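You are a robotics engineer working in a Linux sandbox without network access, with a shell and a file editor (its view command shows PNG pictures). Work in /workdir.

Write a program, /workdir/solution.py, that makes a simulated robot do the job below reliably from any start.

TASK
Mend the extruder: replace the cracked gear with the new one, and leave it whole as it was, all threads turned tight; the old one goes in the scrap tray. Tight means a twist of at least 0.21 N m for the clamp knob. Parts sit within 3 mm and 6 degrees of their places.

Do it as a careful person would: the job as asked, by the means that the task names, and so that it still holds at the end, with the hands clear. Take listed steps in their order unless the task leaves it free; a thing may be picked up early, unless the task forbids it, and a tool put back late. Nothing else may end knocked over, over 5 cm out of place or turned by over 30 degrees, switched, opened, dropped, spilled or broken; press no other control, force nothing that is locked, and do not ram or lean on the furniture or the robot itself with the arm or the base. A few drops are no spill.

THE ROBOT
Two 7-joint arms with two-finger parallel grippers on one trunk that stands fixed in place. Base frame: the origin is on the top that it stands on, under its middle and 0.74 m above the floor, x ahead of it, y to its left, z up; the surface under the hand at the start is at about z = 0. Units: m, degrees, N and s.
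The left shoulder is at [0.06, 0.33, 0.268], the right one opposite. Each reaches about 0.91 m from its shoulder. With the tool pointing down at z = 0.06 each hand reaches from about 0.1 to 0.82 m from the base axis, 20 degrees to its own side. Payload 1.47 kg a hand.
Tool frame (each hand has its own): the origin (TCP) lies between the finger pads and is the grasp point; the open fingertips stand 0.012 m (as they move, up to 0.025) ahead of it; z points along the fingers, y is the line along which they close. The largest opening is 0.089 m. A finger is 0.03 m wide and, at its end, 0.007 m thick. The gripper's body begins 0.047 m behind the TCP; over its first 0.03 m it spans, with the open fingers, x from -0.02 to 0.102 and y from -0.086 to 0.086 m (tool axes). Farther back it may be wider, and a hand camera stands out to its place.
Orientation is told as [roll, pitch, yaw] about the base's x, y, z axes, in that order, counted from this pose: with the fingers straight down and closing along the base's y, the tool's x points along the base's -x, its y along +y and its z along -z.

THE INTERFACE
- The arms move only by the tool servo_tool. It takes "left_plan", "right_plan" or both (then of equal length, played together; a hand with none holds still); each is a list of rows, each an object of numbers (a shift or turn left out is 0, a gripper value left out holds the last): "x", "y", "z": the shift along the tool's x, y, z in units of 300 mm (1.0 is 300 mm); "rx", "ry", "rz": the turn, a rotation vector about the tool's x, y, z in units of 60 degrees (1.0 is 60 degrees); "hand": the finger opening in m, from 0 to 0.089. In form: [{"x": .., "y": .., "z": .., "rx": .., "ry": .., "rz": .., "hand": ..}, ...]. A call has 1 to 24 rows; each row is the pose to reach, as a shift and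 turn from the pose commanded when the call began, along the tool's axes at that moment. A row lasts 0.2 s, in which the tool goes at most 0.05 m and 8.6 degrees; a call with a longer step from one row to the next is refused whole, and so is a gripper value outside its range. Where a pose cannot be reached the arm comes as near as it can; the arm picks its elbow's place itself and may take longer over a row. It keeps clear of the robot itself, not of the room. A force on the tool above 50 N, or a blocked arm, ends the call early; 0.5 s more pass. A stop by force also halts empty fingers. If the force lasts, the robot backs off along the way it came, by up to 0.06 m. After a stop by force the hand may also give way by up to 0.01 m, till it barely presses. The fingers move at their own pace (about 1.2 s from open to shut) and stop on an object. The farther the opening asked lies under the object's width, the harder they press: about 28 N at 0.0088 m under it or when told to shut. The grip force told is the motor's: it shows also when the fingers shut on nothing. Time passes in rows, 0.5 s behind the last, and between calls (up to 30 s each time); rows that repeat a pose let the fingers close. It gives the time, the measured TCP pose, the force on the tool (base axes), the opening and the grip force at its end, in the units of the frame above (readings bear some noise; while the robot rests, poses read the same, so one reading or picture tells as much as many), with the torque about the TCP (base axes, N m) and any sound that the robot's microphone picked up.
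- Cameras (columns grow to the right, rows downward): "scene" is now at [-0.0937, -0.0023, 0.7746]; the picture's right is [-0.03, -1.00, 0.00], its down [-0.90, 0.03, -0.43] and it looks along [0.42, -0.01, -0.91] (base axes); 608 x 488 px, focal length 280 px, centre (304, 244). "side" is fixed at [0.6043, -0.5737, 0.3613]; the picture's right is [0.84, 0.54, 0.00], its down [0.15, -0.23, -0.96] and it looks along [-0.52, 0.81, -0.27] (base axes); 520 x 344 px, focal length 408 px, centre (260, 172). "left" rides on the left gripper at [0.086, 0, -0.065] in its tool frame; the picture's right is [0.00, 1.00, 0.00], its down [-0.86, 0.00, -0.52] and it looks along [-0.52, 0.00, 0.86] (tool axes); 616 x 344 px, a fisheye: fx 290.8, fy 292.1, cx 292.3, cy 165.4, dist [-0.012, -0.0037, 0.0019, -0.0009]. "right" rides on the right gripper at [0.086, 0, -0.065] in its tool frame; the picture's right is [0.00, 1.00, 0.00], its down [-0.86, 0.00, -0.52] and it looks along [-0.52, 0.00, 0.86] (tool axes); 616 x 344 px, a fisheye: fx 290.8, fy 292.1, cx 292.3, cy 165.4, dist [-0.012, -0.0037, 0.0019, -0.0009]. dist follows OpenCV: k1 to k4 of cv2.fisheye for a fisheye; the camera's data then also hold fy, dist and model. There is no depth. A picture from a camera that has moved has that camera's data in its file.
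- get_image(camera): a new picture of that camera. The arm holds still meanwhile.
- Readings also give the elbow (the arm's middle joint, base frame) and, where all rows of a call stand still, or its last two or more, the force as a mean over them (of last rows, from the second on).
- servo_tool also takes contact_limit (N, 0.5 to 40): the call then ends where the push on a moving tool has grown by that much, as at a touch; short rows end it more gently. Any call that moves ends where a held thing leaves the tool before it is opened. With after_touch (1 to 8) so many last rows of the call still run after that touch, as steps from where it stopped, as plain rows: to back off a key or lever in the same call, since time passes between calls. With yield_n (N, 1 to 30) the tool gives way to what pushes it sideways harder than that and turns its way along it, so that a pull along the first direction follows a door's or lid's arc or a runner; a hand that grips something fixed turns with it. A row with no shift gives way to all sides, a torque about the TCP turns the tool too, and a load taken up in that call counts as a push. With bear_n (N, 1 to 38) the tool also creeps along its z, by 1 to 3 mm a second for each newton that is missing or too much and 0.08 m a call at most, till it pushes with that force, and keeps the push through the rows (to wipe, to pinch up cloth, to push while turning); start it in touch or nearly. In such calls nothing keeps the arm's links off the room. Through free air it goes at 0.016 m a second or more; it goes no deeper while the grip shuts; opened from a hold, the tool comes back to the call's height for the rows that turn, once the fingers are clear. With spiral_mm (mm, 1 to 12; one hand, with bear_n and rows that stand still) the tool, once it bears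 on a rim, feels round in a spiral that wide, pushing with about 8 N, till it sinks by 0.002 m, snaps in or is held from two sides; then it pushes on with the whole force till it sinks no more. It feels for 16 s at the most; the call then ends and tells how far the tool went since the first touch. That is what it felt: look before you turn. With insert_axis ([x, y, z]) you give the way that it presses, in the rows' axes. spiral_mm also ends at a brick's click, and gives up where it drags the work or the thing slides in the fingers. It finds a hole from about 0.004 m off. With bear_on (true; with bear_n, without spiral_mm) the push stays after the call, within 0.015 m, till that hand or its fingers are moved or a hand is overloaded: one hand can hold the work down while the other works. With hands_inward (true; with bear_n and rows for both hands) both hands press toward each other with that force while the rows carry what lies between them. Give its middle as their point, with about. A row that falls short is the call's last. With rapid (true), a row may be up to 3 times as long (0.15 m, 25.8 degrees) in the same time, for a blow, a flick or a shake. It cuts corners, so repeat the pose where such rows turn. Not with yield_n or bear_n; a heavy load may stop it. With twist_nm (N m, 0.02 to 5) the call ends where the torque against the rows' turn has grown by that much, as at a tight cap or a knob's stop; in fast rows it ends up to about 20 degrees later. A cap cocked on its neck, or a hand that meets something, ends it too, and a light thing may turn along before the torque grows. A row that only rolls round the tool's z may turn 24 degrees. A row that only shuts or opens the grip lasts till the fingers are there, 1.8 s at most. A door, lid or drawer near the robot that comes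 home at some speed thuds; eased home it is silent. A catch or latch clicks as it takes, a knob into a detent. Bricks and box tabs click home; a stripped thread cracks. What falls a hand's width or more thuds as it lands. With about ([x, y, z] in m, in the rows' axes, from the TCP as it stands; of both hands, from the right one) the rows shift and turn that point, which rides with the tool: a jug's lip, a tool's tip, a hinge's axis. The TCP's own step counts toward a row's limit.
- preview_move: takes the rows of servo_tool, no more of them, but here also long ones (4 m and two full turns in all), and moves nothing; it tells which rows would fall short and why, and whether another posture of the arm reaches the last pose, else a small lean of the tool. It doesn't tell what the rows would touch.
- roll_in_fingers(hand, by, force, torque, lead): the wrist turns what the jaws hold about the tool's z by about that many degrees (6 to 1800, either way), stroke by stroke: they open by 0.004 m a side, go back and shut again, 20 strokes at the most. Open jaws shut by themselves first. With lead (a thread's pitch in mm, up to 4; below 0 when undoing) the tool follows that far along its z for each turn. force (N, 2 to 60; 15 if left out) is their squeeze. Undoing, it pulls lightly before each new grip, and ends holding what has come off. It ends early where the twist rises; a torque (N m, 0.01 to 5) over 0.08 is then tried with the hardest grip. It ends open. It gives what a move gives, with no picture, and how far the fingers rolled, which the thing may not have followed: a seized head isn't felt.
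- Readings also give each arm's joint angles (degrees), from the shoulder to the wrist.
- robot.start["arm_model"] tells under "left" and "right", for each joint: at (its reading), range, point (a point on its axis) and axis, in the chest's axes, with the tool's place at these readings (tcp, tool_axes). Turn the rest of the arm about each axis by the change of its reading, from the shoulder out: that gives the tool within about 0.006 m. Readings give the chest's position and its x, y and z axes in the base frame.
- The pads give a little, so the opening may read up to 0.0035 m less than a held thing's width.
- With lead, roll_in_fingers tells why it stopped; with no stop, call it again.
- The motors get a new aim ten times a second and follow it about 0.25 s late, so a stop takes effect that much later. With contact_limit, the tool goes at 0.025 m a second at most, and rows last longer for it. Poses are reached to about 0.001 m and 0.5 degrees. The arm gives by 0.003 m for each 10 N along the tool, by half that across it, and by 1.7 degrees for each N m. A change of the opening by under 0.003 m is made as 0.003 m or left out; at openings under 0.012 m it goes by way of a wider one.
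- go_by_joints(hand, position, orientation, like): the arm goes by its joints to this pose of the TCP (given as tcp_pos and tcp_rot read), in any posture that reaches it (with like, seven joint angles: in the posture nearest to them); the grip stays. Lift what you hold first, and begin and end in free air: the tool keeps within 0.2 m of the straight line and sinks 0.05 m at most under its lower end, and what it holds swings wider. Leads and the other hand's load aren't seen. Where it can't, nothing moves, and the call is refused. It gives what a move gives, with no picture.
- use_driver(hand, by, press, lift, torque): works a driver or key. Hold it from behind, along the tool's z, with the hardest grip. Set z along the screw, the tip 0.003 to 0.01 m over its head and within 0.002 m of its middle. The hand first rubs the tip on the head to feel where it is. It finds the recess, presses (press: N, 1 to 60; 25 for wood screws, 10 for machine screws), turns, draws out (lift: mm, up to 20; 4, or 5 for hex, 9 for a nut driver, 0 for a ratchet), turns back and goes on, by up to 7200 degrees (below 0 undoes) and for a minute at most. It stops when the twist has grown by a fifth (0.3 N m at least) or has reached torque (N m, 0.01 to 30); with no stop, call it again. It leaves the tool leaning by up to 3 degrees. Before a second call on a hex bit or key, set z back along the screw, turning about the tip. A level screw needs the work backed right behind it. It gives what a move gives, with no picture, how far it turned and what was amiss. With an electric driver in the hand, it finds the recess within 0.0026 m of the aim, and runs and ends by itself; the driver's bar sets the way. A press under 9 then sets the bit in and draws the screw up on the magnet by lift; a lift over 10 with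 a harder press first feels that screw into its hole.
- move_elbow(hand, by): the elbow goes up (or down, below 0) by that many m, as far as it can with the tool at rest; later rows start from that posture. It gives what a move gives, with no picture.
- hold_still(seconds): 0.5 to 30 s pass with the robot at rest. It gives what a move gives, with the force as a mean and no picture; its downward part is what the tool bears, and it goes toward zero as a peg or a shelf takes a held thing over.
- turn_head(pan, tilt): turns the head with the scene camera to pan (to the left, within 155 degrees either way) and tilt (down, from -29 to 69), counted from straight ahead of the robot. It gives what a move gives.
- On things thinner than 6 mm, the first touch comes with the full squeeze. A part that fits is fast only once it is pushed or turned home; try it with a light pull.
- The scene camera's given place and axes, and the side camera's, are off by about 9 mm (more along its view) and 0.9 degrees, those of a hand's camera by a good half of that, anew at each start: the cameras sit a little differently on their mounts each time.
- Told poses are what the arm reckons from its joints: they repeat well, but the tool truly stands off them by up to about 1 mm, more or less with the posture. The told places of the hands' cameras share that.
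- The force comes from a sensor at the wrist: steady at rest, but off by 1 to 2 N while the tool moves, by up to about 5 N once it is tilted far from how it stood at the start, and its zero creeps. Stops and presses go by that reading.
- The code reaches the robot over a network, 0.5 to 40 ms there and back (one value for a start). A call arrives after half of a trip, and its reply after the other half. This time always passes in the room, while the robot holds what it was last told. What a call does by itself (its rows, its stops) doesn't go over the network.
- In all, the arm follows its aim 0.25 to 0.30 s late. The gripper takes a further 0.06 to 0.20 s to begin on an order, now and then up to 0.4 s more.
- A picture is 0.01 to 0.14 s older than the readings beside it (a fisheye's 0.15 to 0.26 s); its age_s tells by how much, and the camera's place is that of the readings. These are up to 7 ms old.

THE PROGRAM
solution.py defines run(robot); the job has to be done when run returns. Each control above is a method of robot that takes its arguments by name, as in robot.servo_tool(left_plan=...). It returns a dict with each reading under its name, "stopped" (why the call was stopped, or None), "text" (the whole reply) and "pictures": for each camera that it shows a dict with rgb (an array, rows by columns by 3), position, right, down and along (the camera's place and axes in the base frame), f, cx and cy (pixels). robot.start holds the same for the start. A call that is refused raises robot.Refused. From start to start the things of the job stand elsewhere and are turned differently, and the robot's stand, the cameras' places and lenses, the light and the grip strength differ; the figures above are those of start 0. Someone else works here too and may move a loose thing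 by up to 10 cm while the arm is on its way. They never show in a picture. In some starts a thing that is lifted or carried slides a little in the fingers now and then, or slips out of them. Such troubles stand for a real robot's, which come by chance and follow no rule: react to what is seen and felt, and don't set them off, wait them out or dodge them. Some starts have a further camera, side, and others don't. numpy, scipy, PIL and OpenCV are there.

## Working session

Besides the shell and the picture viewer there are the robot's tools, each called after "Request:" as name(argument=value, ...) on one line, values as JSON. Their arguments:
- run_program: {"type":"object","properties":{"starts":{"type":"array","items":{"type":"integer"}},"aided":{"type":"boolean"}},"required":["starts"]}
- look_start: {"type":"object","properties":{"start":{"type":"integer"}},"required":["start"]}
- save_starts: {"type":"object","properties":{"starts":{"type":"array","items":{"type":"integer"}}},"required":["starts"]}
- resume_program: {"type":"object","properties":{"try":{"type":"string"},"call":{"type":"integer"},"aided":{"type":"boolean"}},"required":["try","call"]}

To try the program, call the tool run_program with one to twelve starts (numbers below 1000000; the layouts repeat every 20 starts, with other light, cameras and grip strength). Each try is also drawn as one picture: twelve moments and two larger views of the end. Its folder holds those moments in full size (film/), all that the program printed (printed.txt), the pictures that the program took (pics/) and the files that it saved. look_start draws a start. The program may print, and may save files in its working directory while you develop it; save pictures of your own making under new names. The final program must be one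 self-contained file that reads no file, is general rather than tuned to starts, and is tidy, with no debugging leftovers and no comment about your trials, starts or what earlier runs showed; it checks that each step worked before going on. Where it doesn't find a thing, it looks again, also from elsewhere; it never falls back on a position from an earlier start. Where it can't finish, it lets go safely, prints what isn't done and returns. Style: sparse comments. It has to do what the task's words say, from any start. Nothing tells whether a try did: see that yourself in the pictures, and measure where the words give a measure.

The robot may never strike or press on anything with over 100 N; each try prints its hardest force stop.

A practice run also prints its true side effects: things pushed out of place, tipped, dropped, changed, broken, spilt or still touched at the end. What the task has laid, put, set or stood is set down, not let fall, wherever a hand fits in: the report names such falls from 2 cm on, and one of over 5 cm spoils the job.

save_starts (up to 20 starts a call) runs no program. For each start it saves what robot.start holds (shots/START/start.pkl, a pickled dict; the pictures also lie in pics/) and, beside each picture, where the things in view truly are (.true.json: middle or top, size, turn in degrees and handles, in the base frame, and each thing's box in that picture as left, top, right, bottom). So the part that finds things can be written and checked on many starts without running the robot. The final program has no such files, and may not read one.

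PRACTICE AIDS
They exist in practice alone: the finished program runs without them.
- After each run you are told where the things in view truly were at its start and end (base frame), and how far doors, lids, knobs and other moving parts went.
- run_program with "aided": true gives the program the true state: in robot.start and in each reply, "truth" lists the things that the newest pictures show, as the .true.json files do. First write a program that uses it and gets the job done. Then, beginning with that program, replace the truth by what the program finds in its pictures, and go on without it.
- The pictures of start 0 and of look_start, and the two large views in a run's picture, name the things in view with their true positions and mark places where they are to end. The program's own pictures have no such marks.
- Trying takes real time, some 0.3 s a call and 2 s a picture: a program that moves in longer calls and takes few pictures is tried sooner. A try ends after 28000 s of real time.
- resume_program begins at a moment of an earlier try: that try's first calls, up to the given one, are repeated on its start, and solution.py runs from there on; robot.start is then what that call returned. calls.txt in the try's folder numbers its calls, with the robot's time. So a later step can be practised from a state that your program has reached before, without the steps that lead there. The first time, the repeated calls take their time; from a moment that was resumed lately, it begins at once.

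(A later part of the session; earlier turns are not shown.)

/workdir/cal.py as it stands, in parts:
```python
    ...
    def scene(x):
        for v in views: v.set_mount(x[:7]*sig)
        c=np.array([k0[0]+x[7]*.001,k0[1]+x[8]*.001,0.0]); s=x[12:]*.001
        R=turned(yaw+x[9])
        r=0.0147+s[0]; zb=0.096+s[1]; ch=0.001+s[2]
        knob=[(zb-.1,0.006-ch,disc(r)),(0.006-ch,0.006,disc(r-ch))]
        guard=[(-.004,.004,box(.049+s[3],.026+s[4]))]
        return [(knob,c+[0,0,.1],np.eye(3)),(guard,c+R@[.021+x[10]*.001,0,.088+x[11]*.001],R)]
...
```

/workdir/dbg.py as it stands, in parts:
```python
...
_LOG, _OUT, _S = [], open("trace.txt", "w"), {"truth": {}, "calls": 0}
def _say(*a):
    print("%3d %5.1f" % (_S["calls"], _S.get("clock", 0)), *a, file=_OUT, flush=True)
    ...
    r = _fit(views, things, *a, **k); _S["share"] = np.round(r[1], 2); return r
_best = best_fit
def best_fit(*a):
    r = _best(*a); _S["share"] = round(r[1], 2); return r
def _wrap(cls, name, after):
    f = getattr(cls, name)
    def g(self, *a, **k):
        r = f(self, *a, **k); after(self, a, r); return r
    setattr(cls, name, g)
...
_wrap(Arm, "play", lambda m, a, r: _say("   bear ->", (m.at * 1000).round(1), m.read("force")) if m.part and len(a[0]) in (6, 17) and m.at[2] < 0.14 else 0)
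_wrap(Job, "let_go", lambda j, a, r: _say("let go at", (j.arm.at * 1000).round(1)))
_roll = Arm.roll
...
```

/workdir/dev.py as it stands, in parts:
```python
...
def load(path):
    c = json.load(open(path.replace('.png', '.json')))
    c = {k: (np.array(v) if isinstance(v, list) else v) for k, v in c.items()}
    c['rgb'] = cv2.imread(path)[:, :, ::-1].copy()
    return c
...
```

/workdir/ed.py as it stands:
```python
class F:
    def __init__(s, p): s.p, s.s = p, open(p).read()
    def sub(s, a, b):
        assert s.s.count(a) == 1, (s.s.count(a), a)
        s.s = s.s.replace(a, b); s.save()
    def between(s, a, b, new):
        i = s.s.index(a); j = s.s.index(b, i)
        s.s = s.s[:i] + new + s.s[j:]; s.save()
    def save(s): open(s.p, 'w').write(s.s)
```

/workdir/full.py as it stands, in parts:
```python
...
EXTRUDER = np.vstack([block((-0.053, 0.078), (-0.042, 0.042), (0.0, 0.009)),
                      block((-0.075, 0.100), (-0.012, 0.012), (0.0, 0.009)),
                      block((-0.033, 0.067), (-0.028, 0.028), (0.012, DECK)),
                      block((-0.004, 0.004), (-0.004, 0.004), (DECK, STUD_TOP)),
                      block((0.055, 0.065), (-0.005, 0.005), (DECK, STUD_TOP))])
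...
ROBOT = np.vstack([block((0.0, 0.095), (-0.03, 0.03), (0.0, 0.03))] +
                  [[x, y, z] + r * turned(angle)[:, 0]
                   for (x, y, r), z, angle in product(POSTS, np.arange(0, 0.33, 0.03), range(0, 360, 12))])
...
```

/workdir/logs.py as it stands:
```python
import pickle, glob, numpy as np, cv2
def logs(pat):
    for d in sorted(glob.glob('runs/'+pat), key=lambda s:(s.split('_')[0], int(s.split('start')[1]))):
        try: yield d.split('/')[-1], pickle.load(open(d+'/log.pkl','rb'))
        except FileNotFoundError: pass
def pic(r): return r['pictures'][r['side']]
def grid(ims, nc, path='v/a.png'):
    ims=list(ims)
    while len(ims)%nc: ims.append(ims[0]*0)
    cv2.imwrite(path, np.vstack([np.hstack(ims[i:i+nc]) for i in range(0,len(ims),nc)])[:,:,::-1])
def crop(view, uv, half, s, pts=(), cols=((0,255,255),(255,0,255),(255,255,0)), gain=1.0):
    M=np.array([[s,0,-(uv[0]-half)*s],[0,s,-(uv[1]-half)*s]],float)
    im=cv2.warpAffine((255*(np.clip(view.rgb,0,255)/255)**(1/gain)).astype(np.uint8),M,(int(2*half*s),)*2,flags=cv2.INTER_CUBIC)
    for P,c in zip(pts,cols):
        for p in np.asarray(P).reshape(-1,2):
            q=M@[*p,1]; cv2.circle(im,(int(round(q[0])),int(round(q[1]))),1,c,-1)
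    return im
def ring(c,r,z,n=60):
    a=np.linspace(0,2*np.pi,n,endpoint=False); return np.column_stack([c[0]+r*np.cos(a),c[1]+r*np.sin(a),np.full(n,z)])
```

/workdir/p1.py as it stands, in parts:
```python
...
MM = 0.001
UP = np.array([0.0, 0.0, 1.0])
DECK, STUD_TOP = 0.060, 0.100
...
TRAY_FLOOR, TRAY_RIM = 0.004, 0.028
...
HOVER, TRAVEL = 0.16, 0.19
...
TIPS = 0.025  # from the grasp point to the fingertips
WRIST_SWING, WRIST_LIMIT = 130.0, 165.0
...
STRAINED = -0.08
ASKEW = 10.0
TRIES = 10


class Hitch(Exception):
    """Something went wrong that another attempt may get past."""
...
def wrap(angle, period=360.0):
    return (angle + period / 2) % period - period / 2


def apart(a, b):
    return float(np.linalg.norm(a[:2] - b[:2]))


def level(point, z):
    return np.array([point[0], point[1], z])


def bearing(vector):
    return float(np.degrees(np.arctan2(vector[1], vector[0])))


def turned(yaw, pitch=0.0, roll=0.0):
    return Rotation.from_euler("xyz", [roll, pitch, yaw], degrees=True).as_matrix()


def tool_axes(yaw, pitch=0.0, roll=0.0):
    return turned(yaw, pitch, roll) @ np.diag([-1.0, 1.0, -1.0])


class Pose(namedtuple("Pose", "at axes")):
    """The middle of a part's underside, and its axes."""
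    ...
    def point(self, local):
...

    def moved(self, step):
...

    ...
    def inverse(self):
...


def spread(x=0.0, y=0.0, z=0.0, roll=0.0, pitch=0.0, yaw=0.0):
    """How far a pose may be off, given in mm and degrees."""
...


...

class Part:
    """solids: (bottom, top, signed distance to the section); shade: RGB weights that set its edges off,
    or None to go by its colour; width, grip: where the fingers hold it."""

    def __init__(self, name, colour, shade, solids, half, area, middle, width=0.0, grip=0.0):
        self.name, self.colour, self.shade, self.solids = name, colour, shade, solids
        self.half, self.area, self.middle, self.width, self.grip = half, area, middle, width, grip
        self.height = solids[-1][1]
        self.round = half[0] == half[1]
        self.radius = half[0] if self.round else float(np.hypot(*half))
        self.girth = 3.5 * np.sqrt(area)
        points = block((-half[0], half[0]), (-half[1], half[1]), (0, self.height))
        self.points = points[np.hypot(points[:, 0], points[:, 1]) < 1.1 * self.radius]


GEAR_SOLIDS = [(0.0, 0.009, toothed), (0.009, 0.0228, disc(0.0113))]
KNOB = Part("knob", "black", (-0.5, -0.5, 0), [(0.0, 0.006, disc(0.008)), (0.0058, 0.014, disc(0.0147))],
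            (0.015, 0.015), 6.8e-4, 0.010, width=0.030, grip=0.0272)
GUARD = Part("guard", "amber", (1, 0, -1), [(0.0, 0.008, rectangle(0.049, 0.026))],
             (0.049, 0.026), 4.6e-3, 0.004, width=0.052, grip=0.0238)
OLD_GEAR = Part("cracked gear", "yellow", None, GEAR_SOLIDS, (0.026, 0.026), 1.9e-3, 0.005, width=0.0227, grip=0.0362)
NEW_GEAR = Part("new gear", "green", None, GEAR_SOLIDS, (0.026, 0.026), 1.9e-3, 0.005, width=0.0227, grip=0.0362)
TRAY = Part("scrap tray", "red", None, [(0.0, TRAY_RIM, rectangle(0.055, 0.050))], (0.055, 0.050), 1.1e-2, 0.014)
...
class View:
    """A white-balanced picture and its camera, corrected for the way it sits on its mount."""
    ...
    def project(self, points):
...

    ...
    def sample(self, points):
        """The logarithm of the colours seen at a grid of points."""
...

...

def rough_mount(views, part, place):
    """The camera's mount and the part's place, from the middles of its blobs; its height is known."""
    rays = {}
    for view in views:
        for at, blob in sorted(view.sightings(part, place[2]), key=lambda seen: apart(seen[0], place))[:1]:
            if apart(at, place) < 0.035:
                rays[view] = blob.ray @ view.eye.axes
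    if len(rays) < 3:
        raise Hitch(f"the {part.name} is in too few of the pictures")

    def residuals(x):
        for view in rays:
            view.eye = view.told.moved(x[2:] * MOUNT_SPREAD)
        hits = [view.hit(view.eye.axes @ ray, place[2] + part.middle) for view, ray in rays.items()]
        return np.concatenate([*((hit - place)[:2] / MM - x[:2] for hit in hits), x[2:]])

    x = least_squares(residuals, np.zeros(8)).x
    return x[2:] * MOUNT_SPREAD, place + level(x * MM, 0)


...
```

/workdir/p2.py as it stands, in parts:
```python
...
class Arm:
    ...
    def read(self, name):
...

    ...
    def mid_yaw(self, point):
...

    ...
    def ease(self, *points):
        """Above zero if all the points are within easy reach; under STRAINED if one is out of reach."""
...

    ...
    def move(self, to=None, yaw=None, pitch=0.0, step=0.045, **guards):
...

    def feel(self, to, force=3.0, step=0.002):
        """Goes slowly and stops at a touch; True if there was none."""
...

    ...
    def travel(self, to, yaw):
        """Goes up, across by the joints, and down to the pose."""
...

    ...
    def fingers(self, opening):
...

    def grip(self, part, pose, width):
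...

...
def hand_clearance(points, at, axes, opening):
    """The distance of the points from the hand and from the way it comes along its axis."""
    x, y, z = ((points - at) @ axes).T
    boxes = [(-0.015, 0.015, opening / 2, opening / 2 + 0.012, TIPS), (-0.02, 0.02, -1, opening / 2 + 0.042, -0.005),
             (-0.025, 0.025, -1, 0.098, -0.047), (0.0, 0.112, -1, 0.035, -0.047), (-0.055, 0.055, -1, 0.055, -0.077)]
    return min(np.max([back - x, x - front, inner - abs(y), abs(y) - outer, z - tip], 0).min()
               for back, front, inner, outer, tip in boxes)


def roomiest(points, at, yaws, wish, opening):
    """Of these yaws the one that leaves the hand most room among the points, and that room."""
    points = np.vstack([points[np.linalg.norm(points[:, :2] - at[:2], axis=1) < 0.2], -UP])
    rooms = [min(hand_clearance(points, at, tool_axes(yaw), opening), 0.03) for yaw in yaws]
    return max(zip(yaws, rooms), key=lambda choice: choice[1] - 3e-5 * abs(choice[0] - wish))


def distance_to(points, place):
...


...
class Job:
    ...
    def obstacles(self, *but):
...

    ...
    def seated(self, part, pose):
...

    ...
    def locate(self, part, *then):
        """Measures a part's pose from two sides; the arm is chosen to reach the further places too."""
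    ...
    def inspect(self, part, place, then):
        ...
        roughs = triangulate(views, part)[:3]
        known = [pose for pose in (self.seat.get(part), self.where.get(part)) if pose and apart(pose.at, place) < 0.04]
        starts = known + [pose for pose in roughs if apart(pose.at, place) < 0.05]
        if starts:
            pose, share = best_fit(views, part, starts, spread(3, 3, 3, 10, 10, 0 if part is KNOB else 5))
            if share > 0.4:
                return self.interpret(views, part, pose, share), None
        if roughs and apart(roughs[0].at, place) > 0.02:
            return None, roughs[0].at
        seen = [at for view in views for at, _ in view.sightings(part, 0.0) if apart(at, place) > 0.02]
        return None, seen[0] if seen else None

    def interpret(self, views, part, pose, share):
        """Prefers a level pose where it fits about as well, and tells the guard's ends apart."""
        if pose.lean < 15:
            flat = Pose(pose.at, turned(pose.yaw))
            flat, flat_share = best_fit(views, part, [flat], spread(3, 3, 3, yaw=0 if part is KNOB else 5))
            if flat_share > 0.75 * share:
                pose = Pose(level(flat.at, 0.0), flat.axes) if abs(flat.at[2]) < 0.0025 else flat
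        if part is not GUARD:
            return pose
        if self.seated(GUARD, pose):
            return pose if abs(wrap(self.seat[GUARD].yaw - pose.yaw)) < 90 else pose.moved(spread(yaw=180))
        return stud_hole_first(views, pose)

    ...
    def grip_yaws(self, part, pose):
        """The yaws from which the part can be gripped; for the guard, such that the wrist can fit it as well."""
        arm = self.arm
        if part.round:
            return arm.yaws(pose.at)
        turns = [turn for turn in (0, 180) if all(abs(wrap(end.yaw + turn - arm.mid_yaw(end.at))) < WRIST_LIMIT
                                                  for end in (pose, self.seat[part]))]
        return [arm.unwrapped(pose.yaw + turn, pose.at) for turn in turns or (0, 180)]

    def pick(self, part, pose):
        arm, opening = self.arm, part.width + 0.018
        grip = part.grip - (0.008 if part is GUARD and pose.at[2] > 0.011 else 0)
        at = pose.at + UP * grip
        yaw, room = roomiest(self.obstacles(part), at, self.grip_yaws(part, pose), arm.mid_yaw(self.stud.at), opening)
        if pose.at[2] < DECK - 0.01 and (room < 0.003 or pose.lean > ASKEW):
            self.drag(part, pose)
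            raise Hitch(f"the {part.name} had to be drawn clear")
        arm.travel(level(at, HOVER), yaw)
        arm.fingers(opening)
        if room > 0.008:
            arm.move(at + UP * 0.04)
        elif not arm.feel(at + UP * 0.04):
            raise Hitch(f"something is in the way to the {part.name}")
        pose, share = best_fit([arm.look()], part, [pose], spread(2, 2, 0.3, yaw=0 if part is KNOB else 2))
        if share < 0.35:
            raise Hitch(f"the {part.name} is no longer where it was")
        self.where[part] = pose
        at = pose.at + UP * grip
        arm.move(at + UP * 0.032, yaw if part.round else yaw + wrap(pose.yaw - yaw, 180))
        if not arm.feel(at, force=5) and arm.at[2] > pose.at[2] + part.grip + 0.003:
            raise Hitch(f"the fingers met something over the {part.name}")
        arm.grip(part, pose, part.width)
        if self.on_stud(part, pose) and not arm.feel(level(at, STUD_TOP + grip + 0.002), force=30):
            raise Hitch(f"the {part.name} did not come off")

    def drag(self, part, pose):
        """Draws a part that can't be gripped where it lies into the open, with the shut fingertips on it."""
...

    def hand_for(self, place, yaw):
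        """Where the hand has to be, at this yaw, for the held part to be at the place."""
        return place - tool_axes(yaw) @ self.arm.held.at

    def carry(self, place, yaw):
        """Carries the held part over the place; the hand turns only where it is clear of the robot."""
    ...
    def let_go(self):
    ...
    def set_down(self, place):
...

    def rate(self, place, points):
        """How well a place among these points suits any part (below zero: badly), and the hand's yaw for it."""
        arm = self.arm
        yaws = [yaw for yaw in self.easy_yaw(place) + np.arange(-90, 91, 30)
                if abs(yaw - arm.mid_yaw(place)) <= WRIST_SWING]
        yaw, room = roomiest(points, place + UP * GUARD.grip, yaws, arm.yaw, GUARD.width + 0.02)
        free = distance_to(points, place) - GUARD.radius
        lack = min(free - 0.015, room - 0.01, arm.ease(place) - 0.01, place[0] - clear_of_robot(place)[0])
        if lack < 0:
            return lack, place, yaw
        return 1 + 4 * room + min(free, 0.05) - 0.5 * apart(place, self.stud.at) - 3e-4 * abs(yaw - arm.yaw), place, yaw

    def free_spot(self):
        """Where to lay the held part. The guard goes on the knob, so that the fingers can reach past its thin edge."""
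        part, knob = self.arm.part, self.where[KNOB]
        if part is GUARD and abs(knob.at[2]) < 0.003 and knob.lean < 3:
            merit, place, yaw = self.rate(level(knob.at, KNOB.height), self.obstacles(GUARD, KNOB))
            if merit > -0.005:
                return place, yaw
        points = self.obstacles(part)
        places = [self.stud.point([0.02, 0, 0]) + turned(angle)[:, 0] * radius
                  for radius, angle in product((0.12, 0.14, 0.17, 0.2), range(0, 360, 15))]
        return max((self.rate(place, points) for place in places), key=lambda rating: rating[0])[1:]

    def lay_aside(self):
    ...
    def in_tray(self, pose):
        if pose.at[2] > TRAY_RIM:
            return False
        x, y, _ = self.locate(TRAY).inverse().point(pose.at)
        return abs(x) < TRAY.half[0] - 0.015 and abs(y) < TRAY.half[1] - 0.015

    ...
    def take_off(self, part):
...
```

```bash
cd /workdir; python3 - <<'EOF'
from ed import F
f=F('p1.py')
f.sub("ASKEW = 10.0\n", "ASKEW = 10.0\nTILT_RANGE = (-42.0, 62.0)  # of the hand on the table; above zero its camera is raised\n")
f.sub('''class Part:
''', '''def convex_outline(section):
    grid = np.mgrid[-0.06:0.06:MM / 2, -0.06:0.06:MM / 2].reshape(2, -1).T
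    return cv2.convexHull(np.float32(grid[section(grid) < 0]))[:, 0]


class Part:
''')
f.sub('''        self.points = points[np.hypot(points[:, 0], points[:, 1]) < 1.1 * self.radius]
''', '''        self.points = points[np.hypot(points[:, 0], points[:, 1]) < 1.1 * self.radius]
        self.shell = np.array([[x, y, z] for *ends, section in solids for x, y in convex_outline(section) for z in ends])
''')
f.sub('''def rough_mount(''', '''def fit_silhouette(views, part, rough):
    """The pose, at any lean, in which the part on the table best fills its blobs, and the miss in pixels."""
    middle = rough.point(UP * part.middle)
    ways = np.array([turned(angle)[:2, 0] for angle in range(0, 360, 15)]).T

    def extent(view, points):
        return (view.project(points) @ ways).max(0)

    blobs = [max(view.blobs(part.colour), key=lambda blob: blob.ray @ (middle - view.eye.at)) for view in views]
    seen = [extent(view, view.eye.at + blob.outline) for view, blob in zip(views, blobs)]

    def pose_at(x):
        axes = turned(x[3], x[4]) @ turned(x[5])
        return Pose(middle + x[:3] * MM - axes[:, 2] * part.middle, axes)

    def residuals(x):
        shell = pose_at(x).point(part.shell)
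        misses = [extent(view, shell) - edge - x[6] for view, edge in zip(views, seen)]
        return np.concatenate([*misses, [shell[:, 2].min() / MM, x[6]]])

    starts = [[0, 0, 0, yaw, lean, rough.yaw - yaw, 0] for yaw in range(0, 360, 90) for lean in (40, 90, 140)]
    best = min((least_squares(residuals, x, loss="soft_l1", x_scale=[1, 1, 1, 5, 5, 5, 1], max_nfev=25) for x in starts),
               key=lambda result: result.cost)
    return pose_at(best.x), np.mean(abs(best.fun))


def rough_mount(''')
f=F('p2.py')
f.sub('''            return None, roughs[0].at
''', '''            return None, roughs[0].at
        for rough in roughs[:1]:
            pose, miss = fit_silhouette(views, part, rough)
            if miss < 2:
                return pose, None
''')
f.sub('''        if part is not GUARD:
            return pose
''', '''        if part.round:
            upside_down = abs(pose.at[2] - (part.height - 2 * part.middle)) < 0.0035
            return pose.moved(spread(z=2 * part.middle / MM, roll=180)) if upside_down else pose
''')
f.sub('''        if self.seated(GUARD, pose):
''', '''        if part is TRAY:
            return pose
        if self.seated(GUARD, pose):
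''')
f.sub('''        if pose.at[2] < DECK - 0.01 and (room < 0.003 or pose.lean > ASKEW):
            self.drag(part, pose)
            raise Hitch(f"the {part.name} had to be drawn clear")
''', '''        if pose.at[2] < DECK - 0.01 and (room < 0.003 or pose.lean > ASKEW):
            (self.set_upright if part.round and pose.lean > 30 else self.drag)(part, pose)
            raise Hitch(f"the {part.name} lay badly")
''')
f.sub('''    def hand_for(self''', '''    def set_upright(self, part, pose):
        """Takes an overturned part to an open place, and grips it there with the hand tilted one way to lay it down
        with the hand tilted the other way."""
        arm, points, middle = self.arm, self.obstacles(part), pose.point(UP * part.middle)
        mid = arm.mid_yaw(middle)
        facing = mid + np.clip(wrap(bearing(pose.axes[:, 2]) + 180 - mid), -WRIST_LIMIT, WRIST_LIMIT)
        yaws = arm.yaws(middle) if pose.lean > 165 else [facing]
        yaw, room = roomiest(points, level(middle, TIPS), yaws, mid, 2 * part.radius + 0.018)
        if room < 0.003:
            return self.drag(part, pose)
        arm.travel(level(middle, HOVER), yaw)
        self.grip_rim(part, middle, 0.0)

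        def room_to_tilt(place, yaw):
            room = min(hand_clearance(points, place + UP * TIPS, tool_axes(yaw, tilt), 0.07) for tilt in TILT_RANGE)
            reach = 0.07 - abs(apart(place, arm.shoulder) - 0.5)
            return min(room, distance_to(points, place) - 0.03, reach, 0.05) - 1e-4 * abs(yaw - arm.mid_yaw(place))

        place, yaw = max(((place, arm.mid_yaw(place) + turn) for place in self.spots() for turn in (0, 35, -35)),
                         key=lambda choice: room_to_tilt(*choice))
        self.carry(place, yaw)
        self.set_down(place)
        first = float(np.clip(TILT_RANGE[1] - pose.lean, TILT_RANGE[0], 0))
        self.grip_rim(part, level(place, middle[2]), first)
        arm.move(arm.at + UP * 0.025, pitch=first)
        arm.move(pitch=min(first + pose.lean, TILT_RANGE[1]))
        arm.feel(level(arm.at, 0.02), force=4)
        self.let_go()

    def grip_rim(self, part, middle, tilt):
        arm, sin, cos = self.arm, abs(np.sin(np.radians(tilt))), np.cos(np.radians(tilt))
        across = 0.013 * (middle[2] < 0.009 and tilt < 0)
        along = TIPS + (0.001 + (0.015 - across) * sin - middle[2]) / cos
        at = middle - tool_axes(arm.yaw, tilt) @ [across, 0, along]
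        arm.fingers(2 * part.radius + 0.018)
        arm.move(level(arm.at, at[2] + 0.04))
        arm.move(at + UP * 0.04, pitch=tilt)
        arm.feel(at, force=4)
        arm.grip(part, Pose(level(middle, 0.0), np.eye(3)), 2 * part.radius - MM / 2)

    def hand_for(self''')
f.sub('''        places = [self.stud.point([0.02, 0, 0]) + turned(angle)[:, 0] * radius
                  for radius, angle in product((0.12, 0.14, 0.17, 0.2), range(0, 360, 15))]
        return max((self.rate(place, points) for place in places), key=lambda rating: rating[0])[1:]
''', '''        return max((self.rate(place, points) for place in self.spots()), key=lambda rating: rating[0])[1:]
''')
f.sub('''    def rate(self''', '''    def spots(self):
        return [self.stud.point([0.02, 0, 0]) + turned(angle)[:, 0] * radius
                for radius, angle in product((0.12, 0.14, 0.17, 0.2), range(0, 360, 15))]

    def rate(self''')
f.sub('''        if pose.at[2] > TRAY_RIM:
            return False
        x, y, _ = self.locate(TRAY).inverse().point(pose.at)
''', '''        middle = pose.point(UP * OLD_GEAR.middle)
        if middle[2] > TRAY_RIM + 0.005:
            return False
        x, y, _ = self.locate(TRAY).inverse().point(middle)
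''')
f=F('dbg.py')
f.sub("_best = best_fit\n", '''_sil = fit_silhouette
def fit_silhouette(*a):
    r = _sil(*a); _S["share"] = "sil%.2f" % r[1]; return r
_best = best_fit
''')
f.sub('''_wrap(Job, "let_go"''', '''_wrap(Job, "drag", lambda j, a, r: _say("DRAG", a[0].name, (a[1].at * 1000).round(), "->", (j.where[a[0]].at * 1000).round()))
_wrap(Job, "set_upright", lambda j, a, r: _say("UPRIGHT", a[0].name, "lean %.0f" % a[1].lean, "pitch %.0f" % j.arm.pitch, (j.arm.at * 1000).round(), j.arm.read("joint angles")))
_wrap(Job, "let_go"''')
EOF
cat > exp4.py <<'EOF'


def _steps(self):
    rng = np.random.default_rng(int(abs(self.link.readings["left_tcp_pos"][0]) * 1e4))
    def topple(part):
        arm = self.arm
        pose = self.locate(part); arm = self.arm
        mid = pose.point(UP * part.middle)
        if pose.lean > 10 or arm.ease(mid) < 0.08 or distance_to(self.obstacles(part), mid) < 0.08:
            self.pick(part, pose)
            arm = self.arm; pts = self.obstacles(part)
            place = max(self.spots(), key=lambda p: min(distance_to(pts, p) - 0.1, arm.ease(p) - 0.12))
            self.carry(place, arm.mid_yaw(place)); self.set_down(place); mid = level(place, part.middle)
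        arm.travel(level(mid, HOVER), arm.mid_yaw(mid))
        self.grip_rim(part, mid, -40.0)
        arm.move(arm.at + UP * rng.uniform(0.03, 0.09), pitch=-40)
        arm.move(yaw=arm.yaw + rng.uniform(-30, 30), pitch=rng.uniform(45, 62))
        self.let_go(); self.where[part] = Pose(level(arm.at, 0), np.eye(3))
        _say("TOPPLED", part.name); return True
    def right(part):
        pose = self.locate(part)
        if pose.lean > 10: self.pick(part, pose)
        return True
    return [("a", self.find_extruder), ("b", lambda: self.take_off(KNOB))] + [("x", lambda p=p, f=f: f(p)) for k in range(3) for p in (NEW_GEAR, KNOB) for f in (topple, right)]
Job.steps = _steps
EOF
cat p1.py p2.py dbg.py exp4.py > solution.py; python3 -c "import solution"; rm -f trace.txt
```

```text
(no output)
```

Request:
run_program(starts=[0,2,7], aided=true)

```text
start 0: the program ran to its end; ended at 346 s after 243 calls; force stops 0; side effects: none; picture: runs/032_start0/film.png
truly, at the start (base frame, m): new gear middle [0.21, -0.185, 0.012], turned 141.0 degrees; gear guard middle [0.27, 0.039, 0.088], turned -90.0 degrees; clamp knob middle [0.27, 0.018, 0.099], turned -90.0 degrees; cracked gear middle [0.27, 0.018, 0.072], turned -82.0 degrees; scrap top [0.28, 0.23, 0.004], turned -90.0 degrees; scrap tray middle [0.28, 0.23, 0.014], turned -90.0 degrees; wireless module middle [0.325, -0.31, 0.007], turned -84.0 degrees; stepper driver middle [0.26, -0.315, 0.012], turned 90.0 degrees; stepper driver middle [0.32, -0.375, 0.012], turned -78.0 degrees; stepper driver middle [0.2, -0.315, 0.012], turned 0.0 degrees; stepper driver middle [0.26, -0.375, 0.012], turned -98.0 degrees
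truly, at the end (base frame, m): new gear middle [0.461, 0.084, 0.012], turned -42.0 degrees; gear guard middle [0.27, 0.039, 0.088], turned -90.0 degrees; clamp knob middle [0.413, -0.103, 0.007], turned 121.0 degrees; cracked gear middle [0.27, 0.018, 0.072], turned -82.0 degrees; scrap top [0.28, 0.23, 0.004], turned -90.0 degrees; wireless module middle [0.325, -0.31, 0.007], turned -84.0 degrees; stepper driver middle [0.26, -0.315, 0.012], turned 90.0 degrees; stepper driver middle [0.32, -0.375, 0.012], turned -78.0 degrees; stepper driver middle [0.2, -0.315, 0.012], turned 0.0 degrees; stepper driver middle [0.26, -0.375, 0.012], turned -98.0 degrees; stepper driver middle [0.2, -0.375, 0.012], turned -90.0 degrees; scrap tray middle [0.28, 0.23, 0.014], turned -90.0 degrees
Trying again: the new gear lay badly
Trying again: a pose was out of reach
Trying again: a pose was out of reach
Trying again: a pose was out of reach
Trying again: a pose was out of reach
Trying again: a pose was out of reach
Trying again: a pose was out of reach
Trying again: a pose was out of reach
Trying again: a pose was out of reach
Trying again: a pose was out of reach
Trying again: a pose was out of reach
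Stopped: a pose was out of reach. Not done: x; x; x; x; x; x; x; x; x; x.

start 2: the program ran to its end; ended at 419 s after 297 calls; force stops 0; side effects: none; picture: runs/032_start2/film.png
truly, at the start (base frame, m): new gear middle [0.176, -0.201, 0.012], turned -35.0 degrees; gear guard middle [0.22, -0.011, 0.088], turned -90.0 degrees; clamp knob middle [0.22, -0.032, 0.099], turned -90.0 degrees; cracked gear middle [0.22, -0.032, 0.072], turned -82.0 degrees; scrap top [0.23, 0.18, 0.004], turned -90.0 degrees; scrap tray middle [0.23, 0.18, 0.014], turned -90.0 degrees; wireless module middle [0.275, -0.36, 0.007], turned -84.0 degrees; stepper driver middle [0.21, -0.365, 0.012], turned 90.0 degrees; stepper driver middle [0.27, -0.425, 0.012], turned -78.0 degrees
truly, at the end (base frame, m): new gear middle [0.32, -0.186, 0.012], turned 42.0 degrees; gear guard middle [0.22, -0.011, 0.088], turned -90.0 degrees; clamp knob middle [0.422, -0.045, 0.015], turned 10.0 degrees; cracked gear middle [0.22, -0.032, 0.072], turned -82.0 degrees; scrap top [0.23, 0.18, 0.004], turned -90.0 degrees; wireless module middle [0.275, -0.36, 0.007], turned -84.0 degrees; stepper driver middle [0.21, -0.365, 0.012], turned 90.0 degrees; stepper driver middle [0.27, -0.425, 0.012], turned -78.0 degrees; stepper driver middle [0.15, -0.365, 0.012], turned 0.0 degrees; stepper driver middle [0.21, -0.425, 0.012], turned -98.0 degrees; stepper driver middle [0.15, -0.425, 0.012], turned -90.0 degrees; scrap tray middle [0.23, 0.18, 0.014], turned -90.0 degrees
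Trying again: the knob lay badly
Trying again: a pose was out of reach
Trying again: a pose was out of reach
Trying again: a pose was out of reach
Trying again: a pose was out of reach
Trying again: a pose was out of reach
Trying again: a pose was out of reach
Trying again: a pose was out of reach
Trying again: a pose was out of reach
Trying again: a pose was out of reach
Trying again: a pose was out of reach
Stopped: a pose was out of reach. Not done: x; x; x; x; x; x; x; x.
The hand is not clear yet: a pose was out of reach
The hand is not clear yet: a pose was out of reach
The hand is not clear yet: a pose was out of reach

start 7: the program ran to its end; ended at 284 s after 222 calls; force stops 0; side effects: none; picture: runs/032_start7/film.png
truly, at the start (base frame, m): new gear middle [0.439, 0.0, 0.012], turned -104.0 degrees; gear guard middle [0.32, -0.111, 0.088], turned -90.0 degrees; clamp knob middle [0.32, -0.132, 0.099], turned -90.0 degrees; cracked gear middle [0.32, -0.132, 0.072], turned -82.0 degrees; scrap top [0.33, 0.08, 0.004], turned -90.0 degrees; scrap tray middle [0.33, 0.08, 0.014], turned -90.0 degrees; wireless module middle [0.375, -0.46, 0.007], turned -84.0 degrees; stepper driver middle [0.31, -0.465, 0.012], turned 90.0 degrees; stepper driver middle [0.25, -0.465, 0.012], turned 0.0 degrees; stepper driver middle [0.37, -0.525, 0.012], turned -78.0 degrees; stepper driver middle [0.31, -0.525, 0.012], turned -98.0 degrees; stepper driver middle [0.25, -0.525, 0.012], turned -90.0 degrees
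truly, at the end (base frame, m): new gear middle [0.432, 0.073, 0.012], turned -76.0 degrees; gear guard middle [0.32, -0.111, 0.088], turned -90.0 degrees; clamp knob middle [0.489, -0.113, 0.007], turned 91.0 degrees; cracked gear middle [0.32, -0.132, 0.072], turned -82.0 degrees; scrap top [0.33, 0.08, 0.004], turned -90.0 degrees; scrap tray middle [0.33, 0.08, 0.014], turned -90.0 degrees; wireless module middle [0.375, -0.46, 0.007], turned -84.0 degrees; stepper driver middle [0.31, -0.465, 0.012], turned 90.0 degrees
Trying again: the new gear is no longer where it was
Trying again: a pose was out of reach
Trying again: a pose was out of reach
Trying again: a pose was out of reach
Trying again: a pose was out of reach
Trying again: a pose was out of reach
Trying again: a pose was out of reach
Trying again: a pose was out of reach
Trying again: a pose was out of reach
Trying again: a pose was out of reach
Trying again: a pose was out of reach
Stopped: a pose was out of reach. Not done: x; x; x; x; x; x; x; x; x; x.
The hand is not clear yet: a pose was out of reach
```

```bash
cd /workdir; for s in 0 2 7; do echo == $s; awk '$1>122' runs/032_start$s/trace.txt | grep -v park | cut -c1-190 | head -22; done
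```

```text
== 0
123 176.7 inspect left 1.25 knob at [433.2  -3.7   0. ] yaw -100.7 lean 0.0 | err [0.2 1.3 0. ] yaw 4.3 tilt 0
131 185.2 inspect left 0.9 new gear at [ 209.5 -184.1    0. ] yaw 5.9 lean 0.0 | err [-0.5  0.9 -0.6] yaw -0.1 tilt 0
139 201.2 grip 0.0511 26.8 [16.3 -0.4 26. ] yaw 106 0.9 new gear at [ 209.5 -184.1    0. ] yaw 0.0 lean 0.0 | err [-0.5  0.9 -0.6] yaw -6.0 tilt 0
142 206.4 let go at [ 210.4 -187.8   60.6]
142 206.4 TOPPLED new gear
151 215.9 inspect left 0.14 ('MISS', 'new gear', array([ 0.21 , -0.188,  0.   ]), array([ 0.21019392, -0.20890212,  0.02035599]), {'name': 'new gear', 'centre': [0.21, -0.208, 0.026], 'size'
159 222.6 inspect left sil0.47 new gear at [ 211.7 -218.    24.9] yaw 6.2 lean 90.4 | err [ 0.4  1.3 -1.2] yaw 0.2 tilt 90
167 238.4 grip 0.0511 27.5 [ 0.2  0.4 26.1] yaw 271 sil0.47 new gear at [ 211.1 -213.     0. ] yaw 0.0 lean 0.0 | err [  1.1  -5.  -14.6] yaw -6.0 tilt 90
174 253.1 let go at [463.7  91.   26.4]
178 262.5 grip 0.0511 27.4 [11.9  0.4 28.2] yaw 114 sil0.47 new gear at [463.4  90.8   0. ] yaw 0.0 lean 0.0 | err [253.4 298.8 -14.6] yaw -6.0 tilt 90
182 272.0 let go at [465.2  87.9  23.9]
182 272.0 UPRIGHT new gear lean 90 pitch 62 [465.  88.  24.] [-10.9, 25.8, 25.0, 141.3, 119.3, 45.1, -171.4]
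182 272.0 HITCH the new gear lay badly ['run', 'persist', '<lambda>', 'right', 'pick']
192 283.4 inspect left 0.89 new gear at [462.   85.2   0. ] yaw 2.9 lean 0.0 | err [ 1.   1.2 -0.6] yaw -0.1 tilt 0
200 290.1 inspect left 1.25 knob at [433.8  -4.1   0. ] yaw -100.8 lean 0.0 | err [0.8 0.9 0. ] yaw 4.2 tilt 0
210 302.3 grip 0.0296 28.4 [-0.7  0.5 27.3] yaw 98 1.22 knob at [433.1  -3.8  -0.1] yaw -100.8 lean 0.0 | err [ 0.1  1.2 -0.1] yaw 4.2 tilt 0
216 313.2 let go at [ 413.1 -102.9   27.1]
221 319.4 HITCH a pose was out of reach ['topple', 'grip_rim', 'move', 'g', 'play']
224 323.0 HITCH a pose was out of reach ['g', 'inspect', 'rise', 'g', 'play']
227 326.6 HITCH a pose was out of reach ['g', 'inspect', 'rise', 'g', 'play']
229 328.9 HITCH a pose was out of reach ['g', 'inspect', 'rise', 'g', 'play']
231 331.3 HITCH a pose was out of reach ['g', 'inspect', 'rise', 'g', 'play']
== 2
123 179.6 inspect left 1.24 knob at [382.5 -57.4   0. ] yaw -100.3 lean 0.0 | err [-0.5 -0.4  0. ] yaw 1.7 tilt 0
131 187.5 inspect left 0.86 new gear at [ 174.1 -200.5    0. ] yaw -5.0 lean 0.0 | err [-1.9  0.5 -0.6] yaw -0.0 tilt 0
139 202.4 grip 0.0511 27.1 [16.   0.1 25.9] yaw 102 0.86 new gear at [ 174.1 -200.5    0. ] yaw 0.0 lean 0.0 | err [-1.9  0.5 -0.6] yaw 5.0 tilt 0
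142 208.4 let go at [ 175.  -203.9   99.3]
142 208.4 TOPPLED new gear
151 218.4 inspect left 0.0 ('MISS', 'new gear', array([ 0.175, -0.204,  0.   ]), array([ 0.1514512 , -0.08855557, -0.00032285]), {'name': 'new gear', 'centre': [0.151, -0.09, 0.012], 'size':
159 227.5 inspect left 0.94 new gear at [150.5 -90.    0. ] yaw 6.5 lean 0.0 | err [-0.5 -0.  -0.6] yaw -0.5 tilt 0
167 234.6 inspect left 1.28 knob at [382.9 -57.5   0. ] yaw -100.3 lean 0.0 | err [-0.1 -0.5  0. ] yaw 1.7 tilt 0
175 249.0 grip 0.0295 28.2 [ 6.1 -0.1 33.7] yaw 130 1.28 knob at [382.9 -57.5   0. ] yaw 0.0 lean 0.0 | err [-0.1 -0.5  0. ] yaw -3.0 tilt 0
178 255.9 let go at [393.6 -70.3  89.9]
178 255.9 TOPPLED knob
187 265.8 inspect left 0.0 ('MISS', 'knob', array([ 0.394, -0.07 ,  0.   ]), array([ 0.46452835, -0.11364598, -0.00646429]), {'name': 'clamp knob', 'centre': [0.383, -0.057, 0.007], 'size': 
195 273.0 inspect left 1.26 knob at [ 463.8 -113.1   13.9] yaw 0.1 lean 180.0 | err [ 80.8 -56.1  -0.1] yaw -2.9 tilt 0
203 285.4 grip 0.0301 27.8 [ 0.2  0.7 26.3] yaw 132 1.26 knob at [ 463.8 -113.1    0. ] yaw 0.0 lean 0.0 | err [ 80.8 -56.1   0. ] yaw -3.0 tilt 0
209 296.6 let go at [420.6 -11.5  26.1]
213 305.4 grip 0.0301 27.4 [16.  -0.1 26.1] yaw 101 1.26 knob at [419.6 -12.    0. ] yaw 0.0 lean 0.0 | err [36.6 45.   0. ] yaw -3.0 tilt 0
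217 315.6 let go at [420.7 -17.6  25.1]
217 315.6 UPRIGHT knob lean 180 pitch 62 [421. -18.  25.] [-45.4, 88.1, 74.0, 143.6, 33.2, -25.6, -128.0]
217 315.6 HITCH the knob lay badly ['run', 'persist', '<lambda>', 'right', 'pick']
228 329.7 inspect left 0.62 knob at [422.6 -49.6   3.3] yaw -0.0 lean 0.0 | err [ 0.6 -4.6 -4.7] yaw 5.0 tilt 90
236 337.3 inspect left 0.89 new gear at [150.8 -89.9   0. ] yaw 6.6 lean 0.0 | err [-0.2  0.1 -0.6] yaw -0.4 tilt 0
246 351.5 grip 0.0229 28.0 [ 0.1  0.  36.3] yaw 22 0.99 new gear at [151.7 -89.5  -0. ] yaw 6.6 lean 0.0 | err [ 0.7  0.5 -0.6] yaw -0.4 tilt 0
== 7
123 175.2 inspect left 1.2 knob at [ 488.1 -113.2    0. ] yaw -99.6 lean 0.0 | err [-0.9 -0.2  0. ] yaw 4.4 tilt 0
131 182.4 inspect left 0.97 new gear at [438.2  -0.1   0. ] yaw 0.7 lean 0.0 | err [-0.8 -0.1 -0.6] yaw -0.3 tilt 0
138 189.9 HITCH the new gear is no longer where it was ['run', 'persist', '<lambda>', 'topple', 'pick']
149 201.2 inspect left 0.0 ('MISS', 'new gear', array([ 0.438, -0.   ,  0.   ]), array([0.51096824, 0.06734216, 0.        ]), {'name': 'new gear', 'centre': [0.511, 0.068, 0.012], 'size': [0
157 208.2 inspect left 0.97 new gear at [510.8  68.7   0. ] yaw 0.7 lean 0.0 | err [-0.2  0.7 -0.6] yaw -0.3 tilt 0
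165 222.1 grip 0.0512 27.1 [16.2 -0.2 24.8] yaw 150 0.97 new gear at [510.8  68.7   0. ] yaw 0.0 lean 0.0 | err [-0.2  0.7 -0.6] yaw -1.0 tilt 0
168 227.5 let go at [514.1  66.8  91.2]
168 227.5 TOPPLED new gear
177 236.9 inspect left 0.0 ('MISS', 'new gear', array([0.514, 0.067, 0.   ]), array([ 0.43055276,  0.07375742, -0.00121113]), {'name': 'new gear', 'centre': [0.432, 0.073, 0.012], 'size': [0
185 243.3 inspect left 0.96 new gear at [430.9  73.5   0. ] yaw -1.1 lean 0.0 | err [-1.1  0.5 -0.6] yaw -0.1 tilt 0
193 250.7 inspect left 1.24 knob at [ 488. -113.    0.] yaw -99.2 lean 0.0 | err [-1.  0.  0.] yaw 4.8 tilt 0
199 257.9 HITCH a pose was out of reach ['topple', 'grip_rim', 'move', 'g', 'play']
202 261.4 HITCH a pose was out of reach ['g', 'inspect', 'rise', 'g', 'play']
205 264.8 HITCH a pose was out of reach ['g', 'inspect', 'rise', 'g', 'play']
207 267.1 HITCH a pose was out of reach ['g', 'inspect', 'rise', 'g', 'play']
209 269.3 HITCH a pose was out of reach ['g', 'inspect', 'rise', 'g', 'play']
211 271.6 HITCH a pose was out of reach ['g', 'inspect', 'rise', 'g', 'play']
213 273.9 HITCH a pose was out of reach ['g', 'inspect', 'rise', 'g', 'play']
215 276.1 HITCH a pose was out of reach ['g', 'inspect', 'rise', 'g', 'play']
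217 278.4 HITCH a pose was out of reach ['g', 'inspect', 'rise', 'g', 'play']
219 280.6 HITCH a pose was out of reach ['g', 'inspect', 'rise', 'g', 'play']
221 282.9 HITCH a pose was out of reach ['run', 'run', 'rise', 'g', 'play']
```

```bash
cd /workdir; cat p1.py p2.py > full.py; cat > t.py <<'EOF'
from logs import *
from full import *
ims=[]
for name,L in list(logs('027_*'))+list(logs('025_start[027]')):
    v=View(L[0]['pic'])
    x, y = np.meshgrid(np.arange(0.8, -0.1, -0.004), np.arange(0.7, -0.7, -0.004), indexing='ij')
    im=np.exp(v.sample(np.dstack([x,y,0*x]))).clip(0,255).astype(np.uint8).copy()
    for X in (0.55,): im[int((0.8-X)/0.004)]=(0,255,255)
    ims.append(im)
grid(ims,3)
EOF
python3 t.py
```

```text
(no output)
```

View /workdir/v/a.png

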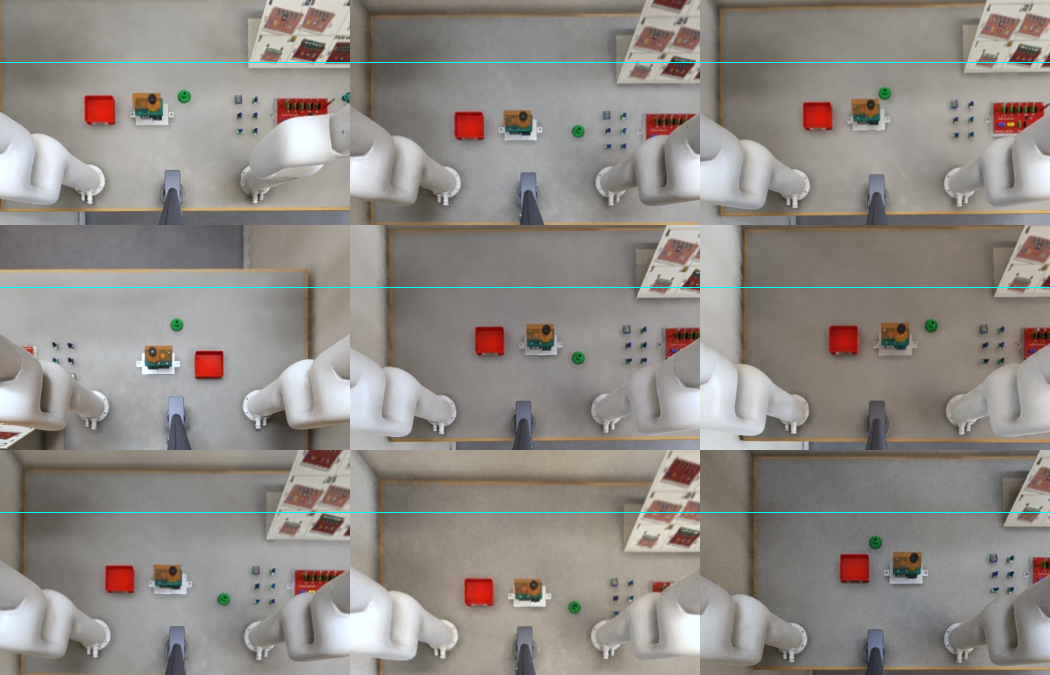

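```bash
cd /workdir; cat > t.py <<'EOF'
from full import *
import json, glob, pickle
class R: pass
seen=set()
for s in range(20):
    T=json.load(open(glob.glob(f'shots/{s}/pics/*scene.true.json')[0])); T=T if isinstance(T,list) else T['things']
    T={o['name']:o for o in T}
    k=np.array(T['clamp knob']['centre']); key=tuple(k)
    if key in seen: continue
    seen.add(key)
    r=R(); r.start=pickle.load(open(f'shots/{s}/start.pkl','rb'))
    j=Job(r); j.stud=Pose(level(k,0),turned(T['gear guard']['yaw']+180))
    j.where={TRAY:Pose(level(T['scrap tray']['centre'],0),turned(90))}
    j.fixed=np.vstack([ROBOT,j.stud.point(EXTRUDER)])
    points=j.obstacles(); out=[]
    for arm in j.arms:
        def room_to_tilt(place):
            room = min(hand_clearance(points, place + UP * TIPS, tool_axes(arm.mid_yaw(place), tilt), 0.07) for tilt in TILT_RANGE)
            return min(room, distance_to(points, place) - 0.03, 0.07 - abs(apart(place, arm.shoulder) - 0.46))
        v=sorted(((room_to_tilt(p),tuple(p[:2].round(2)),round(apart(p,arm.shoulder),2)) for p in j.spots()),reverse=True)
        out.append('%.3f %s %s n=%d'%(v[0][0],np.array(v[0][1]),v[0][2],sum(a[0]>0.02 for a in v)))
    print(s,k[:2],*out,sep=' | ')
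EOF
python3 t.py
```

```text
0 | [0.27  0.018] | -0.043 [ 0.41 -0.1 ] 0.56 n=0 | -0.042 [0.43 0.08] 0.56 n=0
1 | [ 0.27  -0.132] | -0.044 [ 0.17 -0.21] 0.55 n=0 | -0.047 [ 0.39 -0.14] 0.38 n=0
2 | [ 0.22  -0.032] | -0.043 [ 0.39 -0.11] 0.55 n=0 | -0.042 [0.32 0.16] 0.56 n=0
3 | [ 0.27  -0.082] | -0.043 [ 0.23 -0.2 ] 0.56 n=0 | -0.047 [ 0.37 -0.12] 0.38 n=0
4 | [0.32  0.068] | -0.043 [ 0.46 -0.05] 0.56 n=0 | -0.042 [0.2  0.21] 0.56 n=0
6 | [ 0.22  -0.082] | -0.042 [ 0.22 -0.2 ] 0.56 n=0 | -0.048 [ 0.36 -0.1 ] 0.38 n=0
7 | [ 0.32  -0.132] | -0.042 [ 0.44 -0.08] 0.56 n=0 | -0.047 [0.36 0.05] 0.49 n=0
8 | [0.32  0.018] | -0.042 [ 0.32 -0.16] 0.56 n=0 | -0.044 [0.32 0.16] 0.55 n=0
9 | [ 0.32  -0.032] | -0.044 [ 0.36 -0.15] 0.56 n=0 | -0.042 [0.48 0.03] 0.56 n=0
12 | [0.23  0.082] | -0.047 [0.4  0.06] 0.43 n=0 | -0.042 [0.23 0.2 ] 0.56 n=0
14 | [ 0.32  -0.082] | -0.042 [ 0.29 -0.18] 0.56 n=0 | -0.042 [0.37 0.13] 0.56 n=0
15 | [ 0.27  -0.032] | -0.042 [ 0.42 -0.1 ] 0.56 n=0 | -0.043 [0.27 0.19] 0.56 n=0
```

```bash
cd /workdir; python3 - <<'EOF'
from ed import F
f=F('p2.py')
f.sub('''    x, y, z = ((points - at) @ axes).T
''','''    near = np.linalg.norm(points[:, :2] - at[:2], axis=1) < 0.22
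    x, y, z = ((np.vstack([points[near], -UP]) - at) @ axes).T
''')
f.sub('''    points = np.vstack([points[np.linalg.norm(points[:, :2] - at[:2], axis=1) < 0.2], -UP])
''','')
EOF
cat p1.py p2.py > full.py; python3 t.py
```

```text
0 | [0.27  0.018] | 0.004 [0.46 0.09] 0.47 n=0 | 0.024 [ 0.44 -0.06] 0.47 n=1
1 | [ 0.27  -0.132] | -0.006 [ 0.44 -0.01] 0.51 n=0 | 0.001 [ 0.44 -0.21] 0.4 n=0
2 | [ 0.22  -0.032] | 0.011 [0.41 0.04] 0.46 n=0 | 0.009 [ 0.42 -0.01] 0.48 n=0
3 | [ 0.27  -0.082] | 0.002 [ 0.46 -0.01] 0.53 n=0 | 0.008 [ 0.46 -0.11] 0.46 n=0
4 | [0.32  0.068] | 0.012 [ 0.22 -0.09] 0.44 n=0 | 0.023 [ 0.42 -0.09] 0.44 n=1
6 | [ 0.22  -0.082] | 0.015 [ 0.41 -0.01] 0.49 n=0 | 0.006 [ 0.41 -0.11] 0.41 n=0
7 | [ 0.32  -0.132] | -0.000 [ 0.2  -0.18] 0.53 n=0 | 0.010 [ 0.46 -0.25] 0.41 n=0
8 | [0.32  0.018] | 0.009 [ 0.22 -0.14] 0.49 n=0 | 0.018 [ 0.49 -0.06] 0.51 n=0
9 | [ 0.32  -0.032] | 0.006 [ 0.2  -0.08] 0.43 n=0 | 0.017 [ 0.46 -0.15] 0.44 n=0
12 | [0.23  0.082] | 0.006 [0.42 0.11] 0.42 n=0 | 0.018 [0.42 0.01] 0.5 n=0
14 | [ 0.32  -0.082] | 0.001 [ 0.2  -0.13] 0.48 n=0 | 0.020 [ 0.46 -0.2 ] 0.42 n=1
15 | [ 0.27  -0.032] | 0.006 [0.46 0.04] 0.5 n=0 | 0.015 [ 0.44 -0.11] 0.44 n=0
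```

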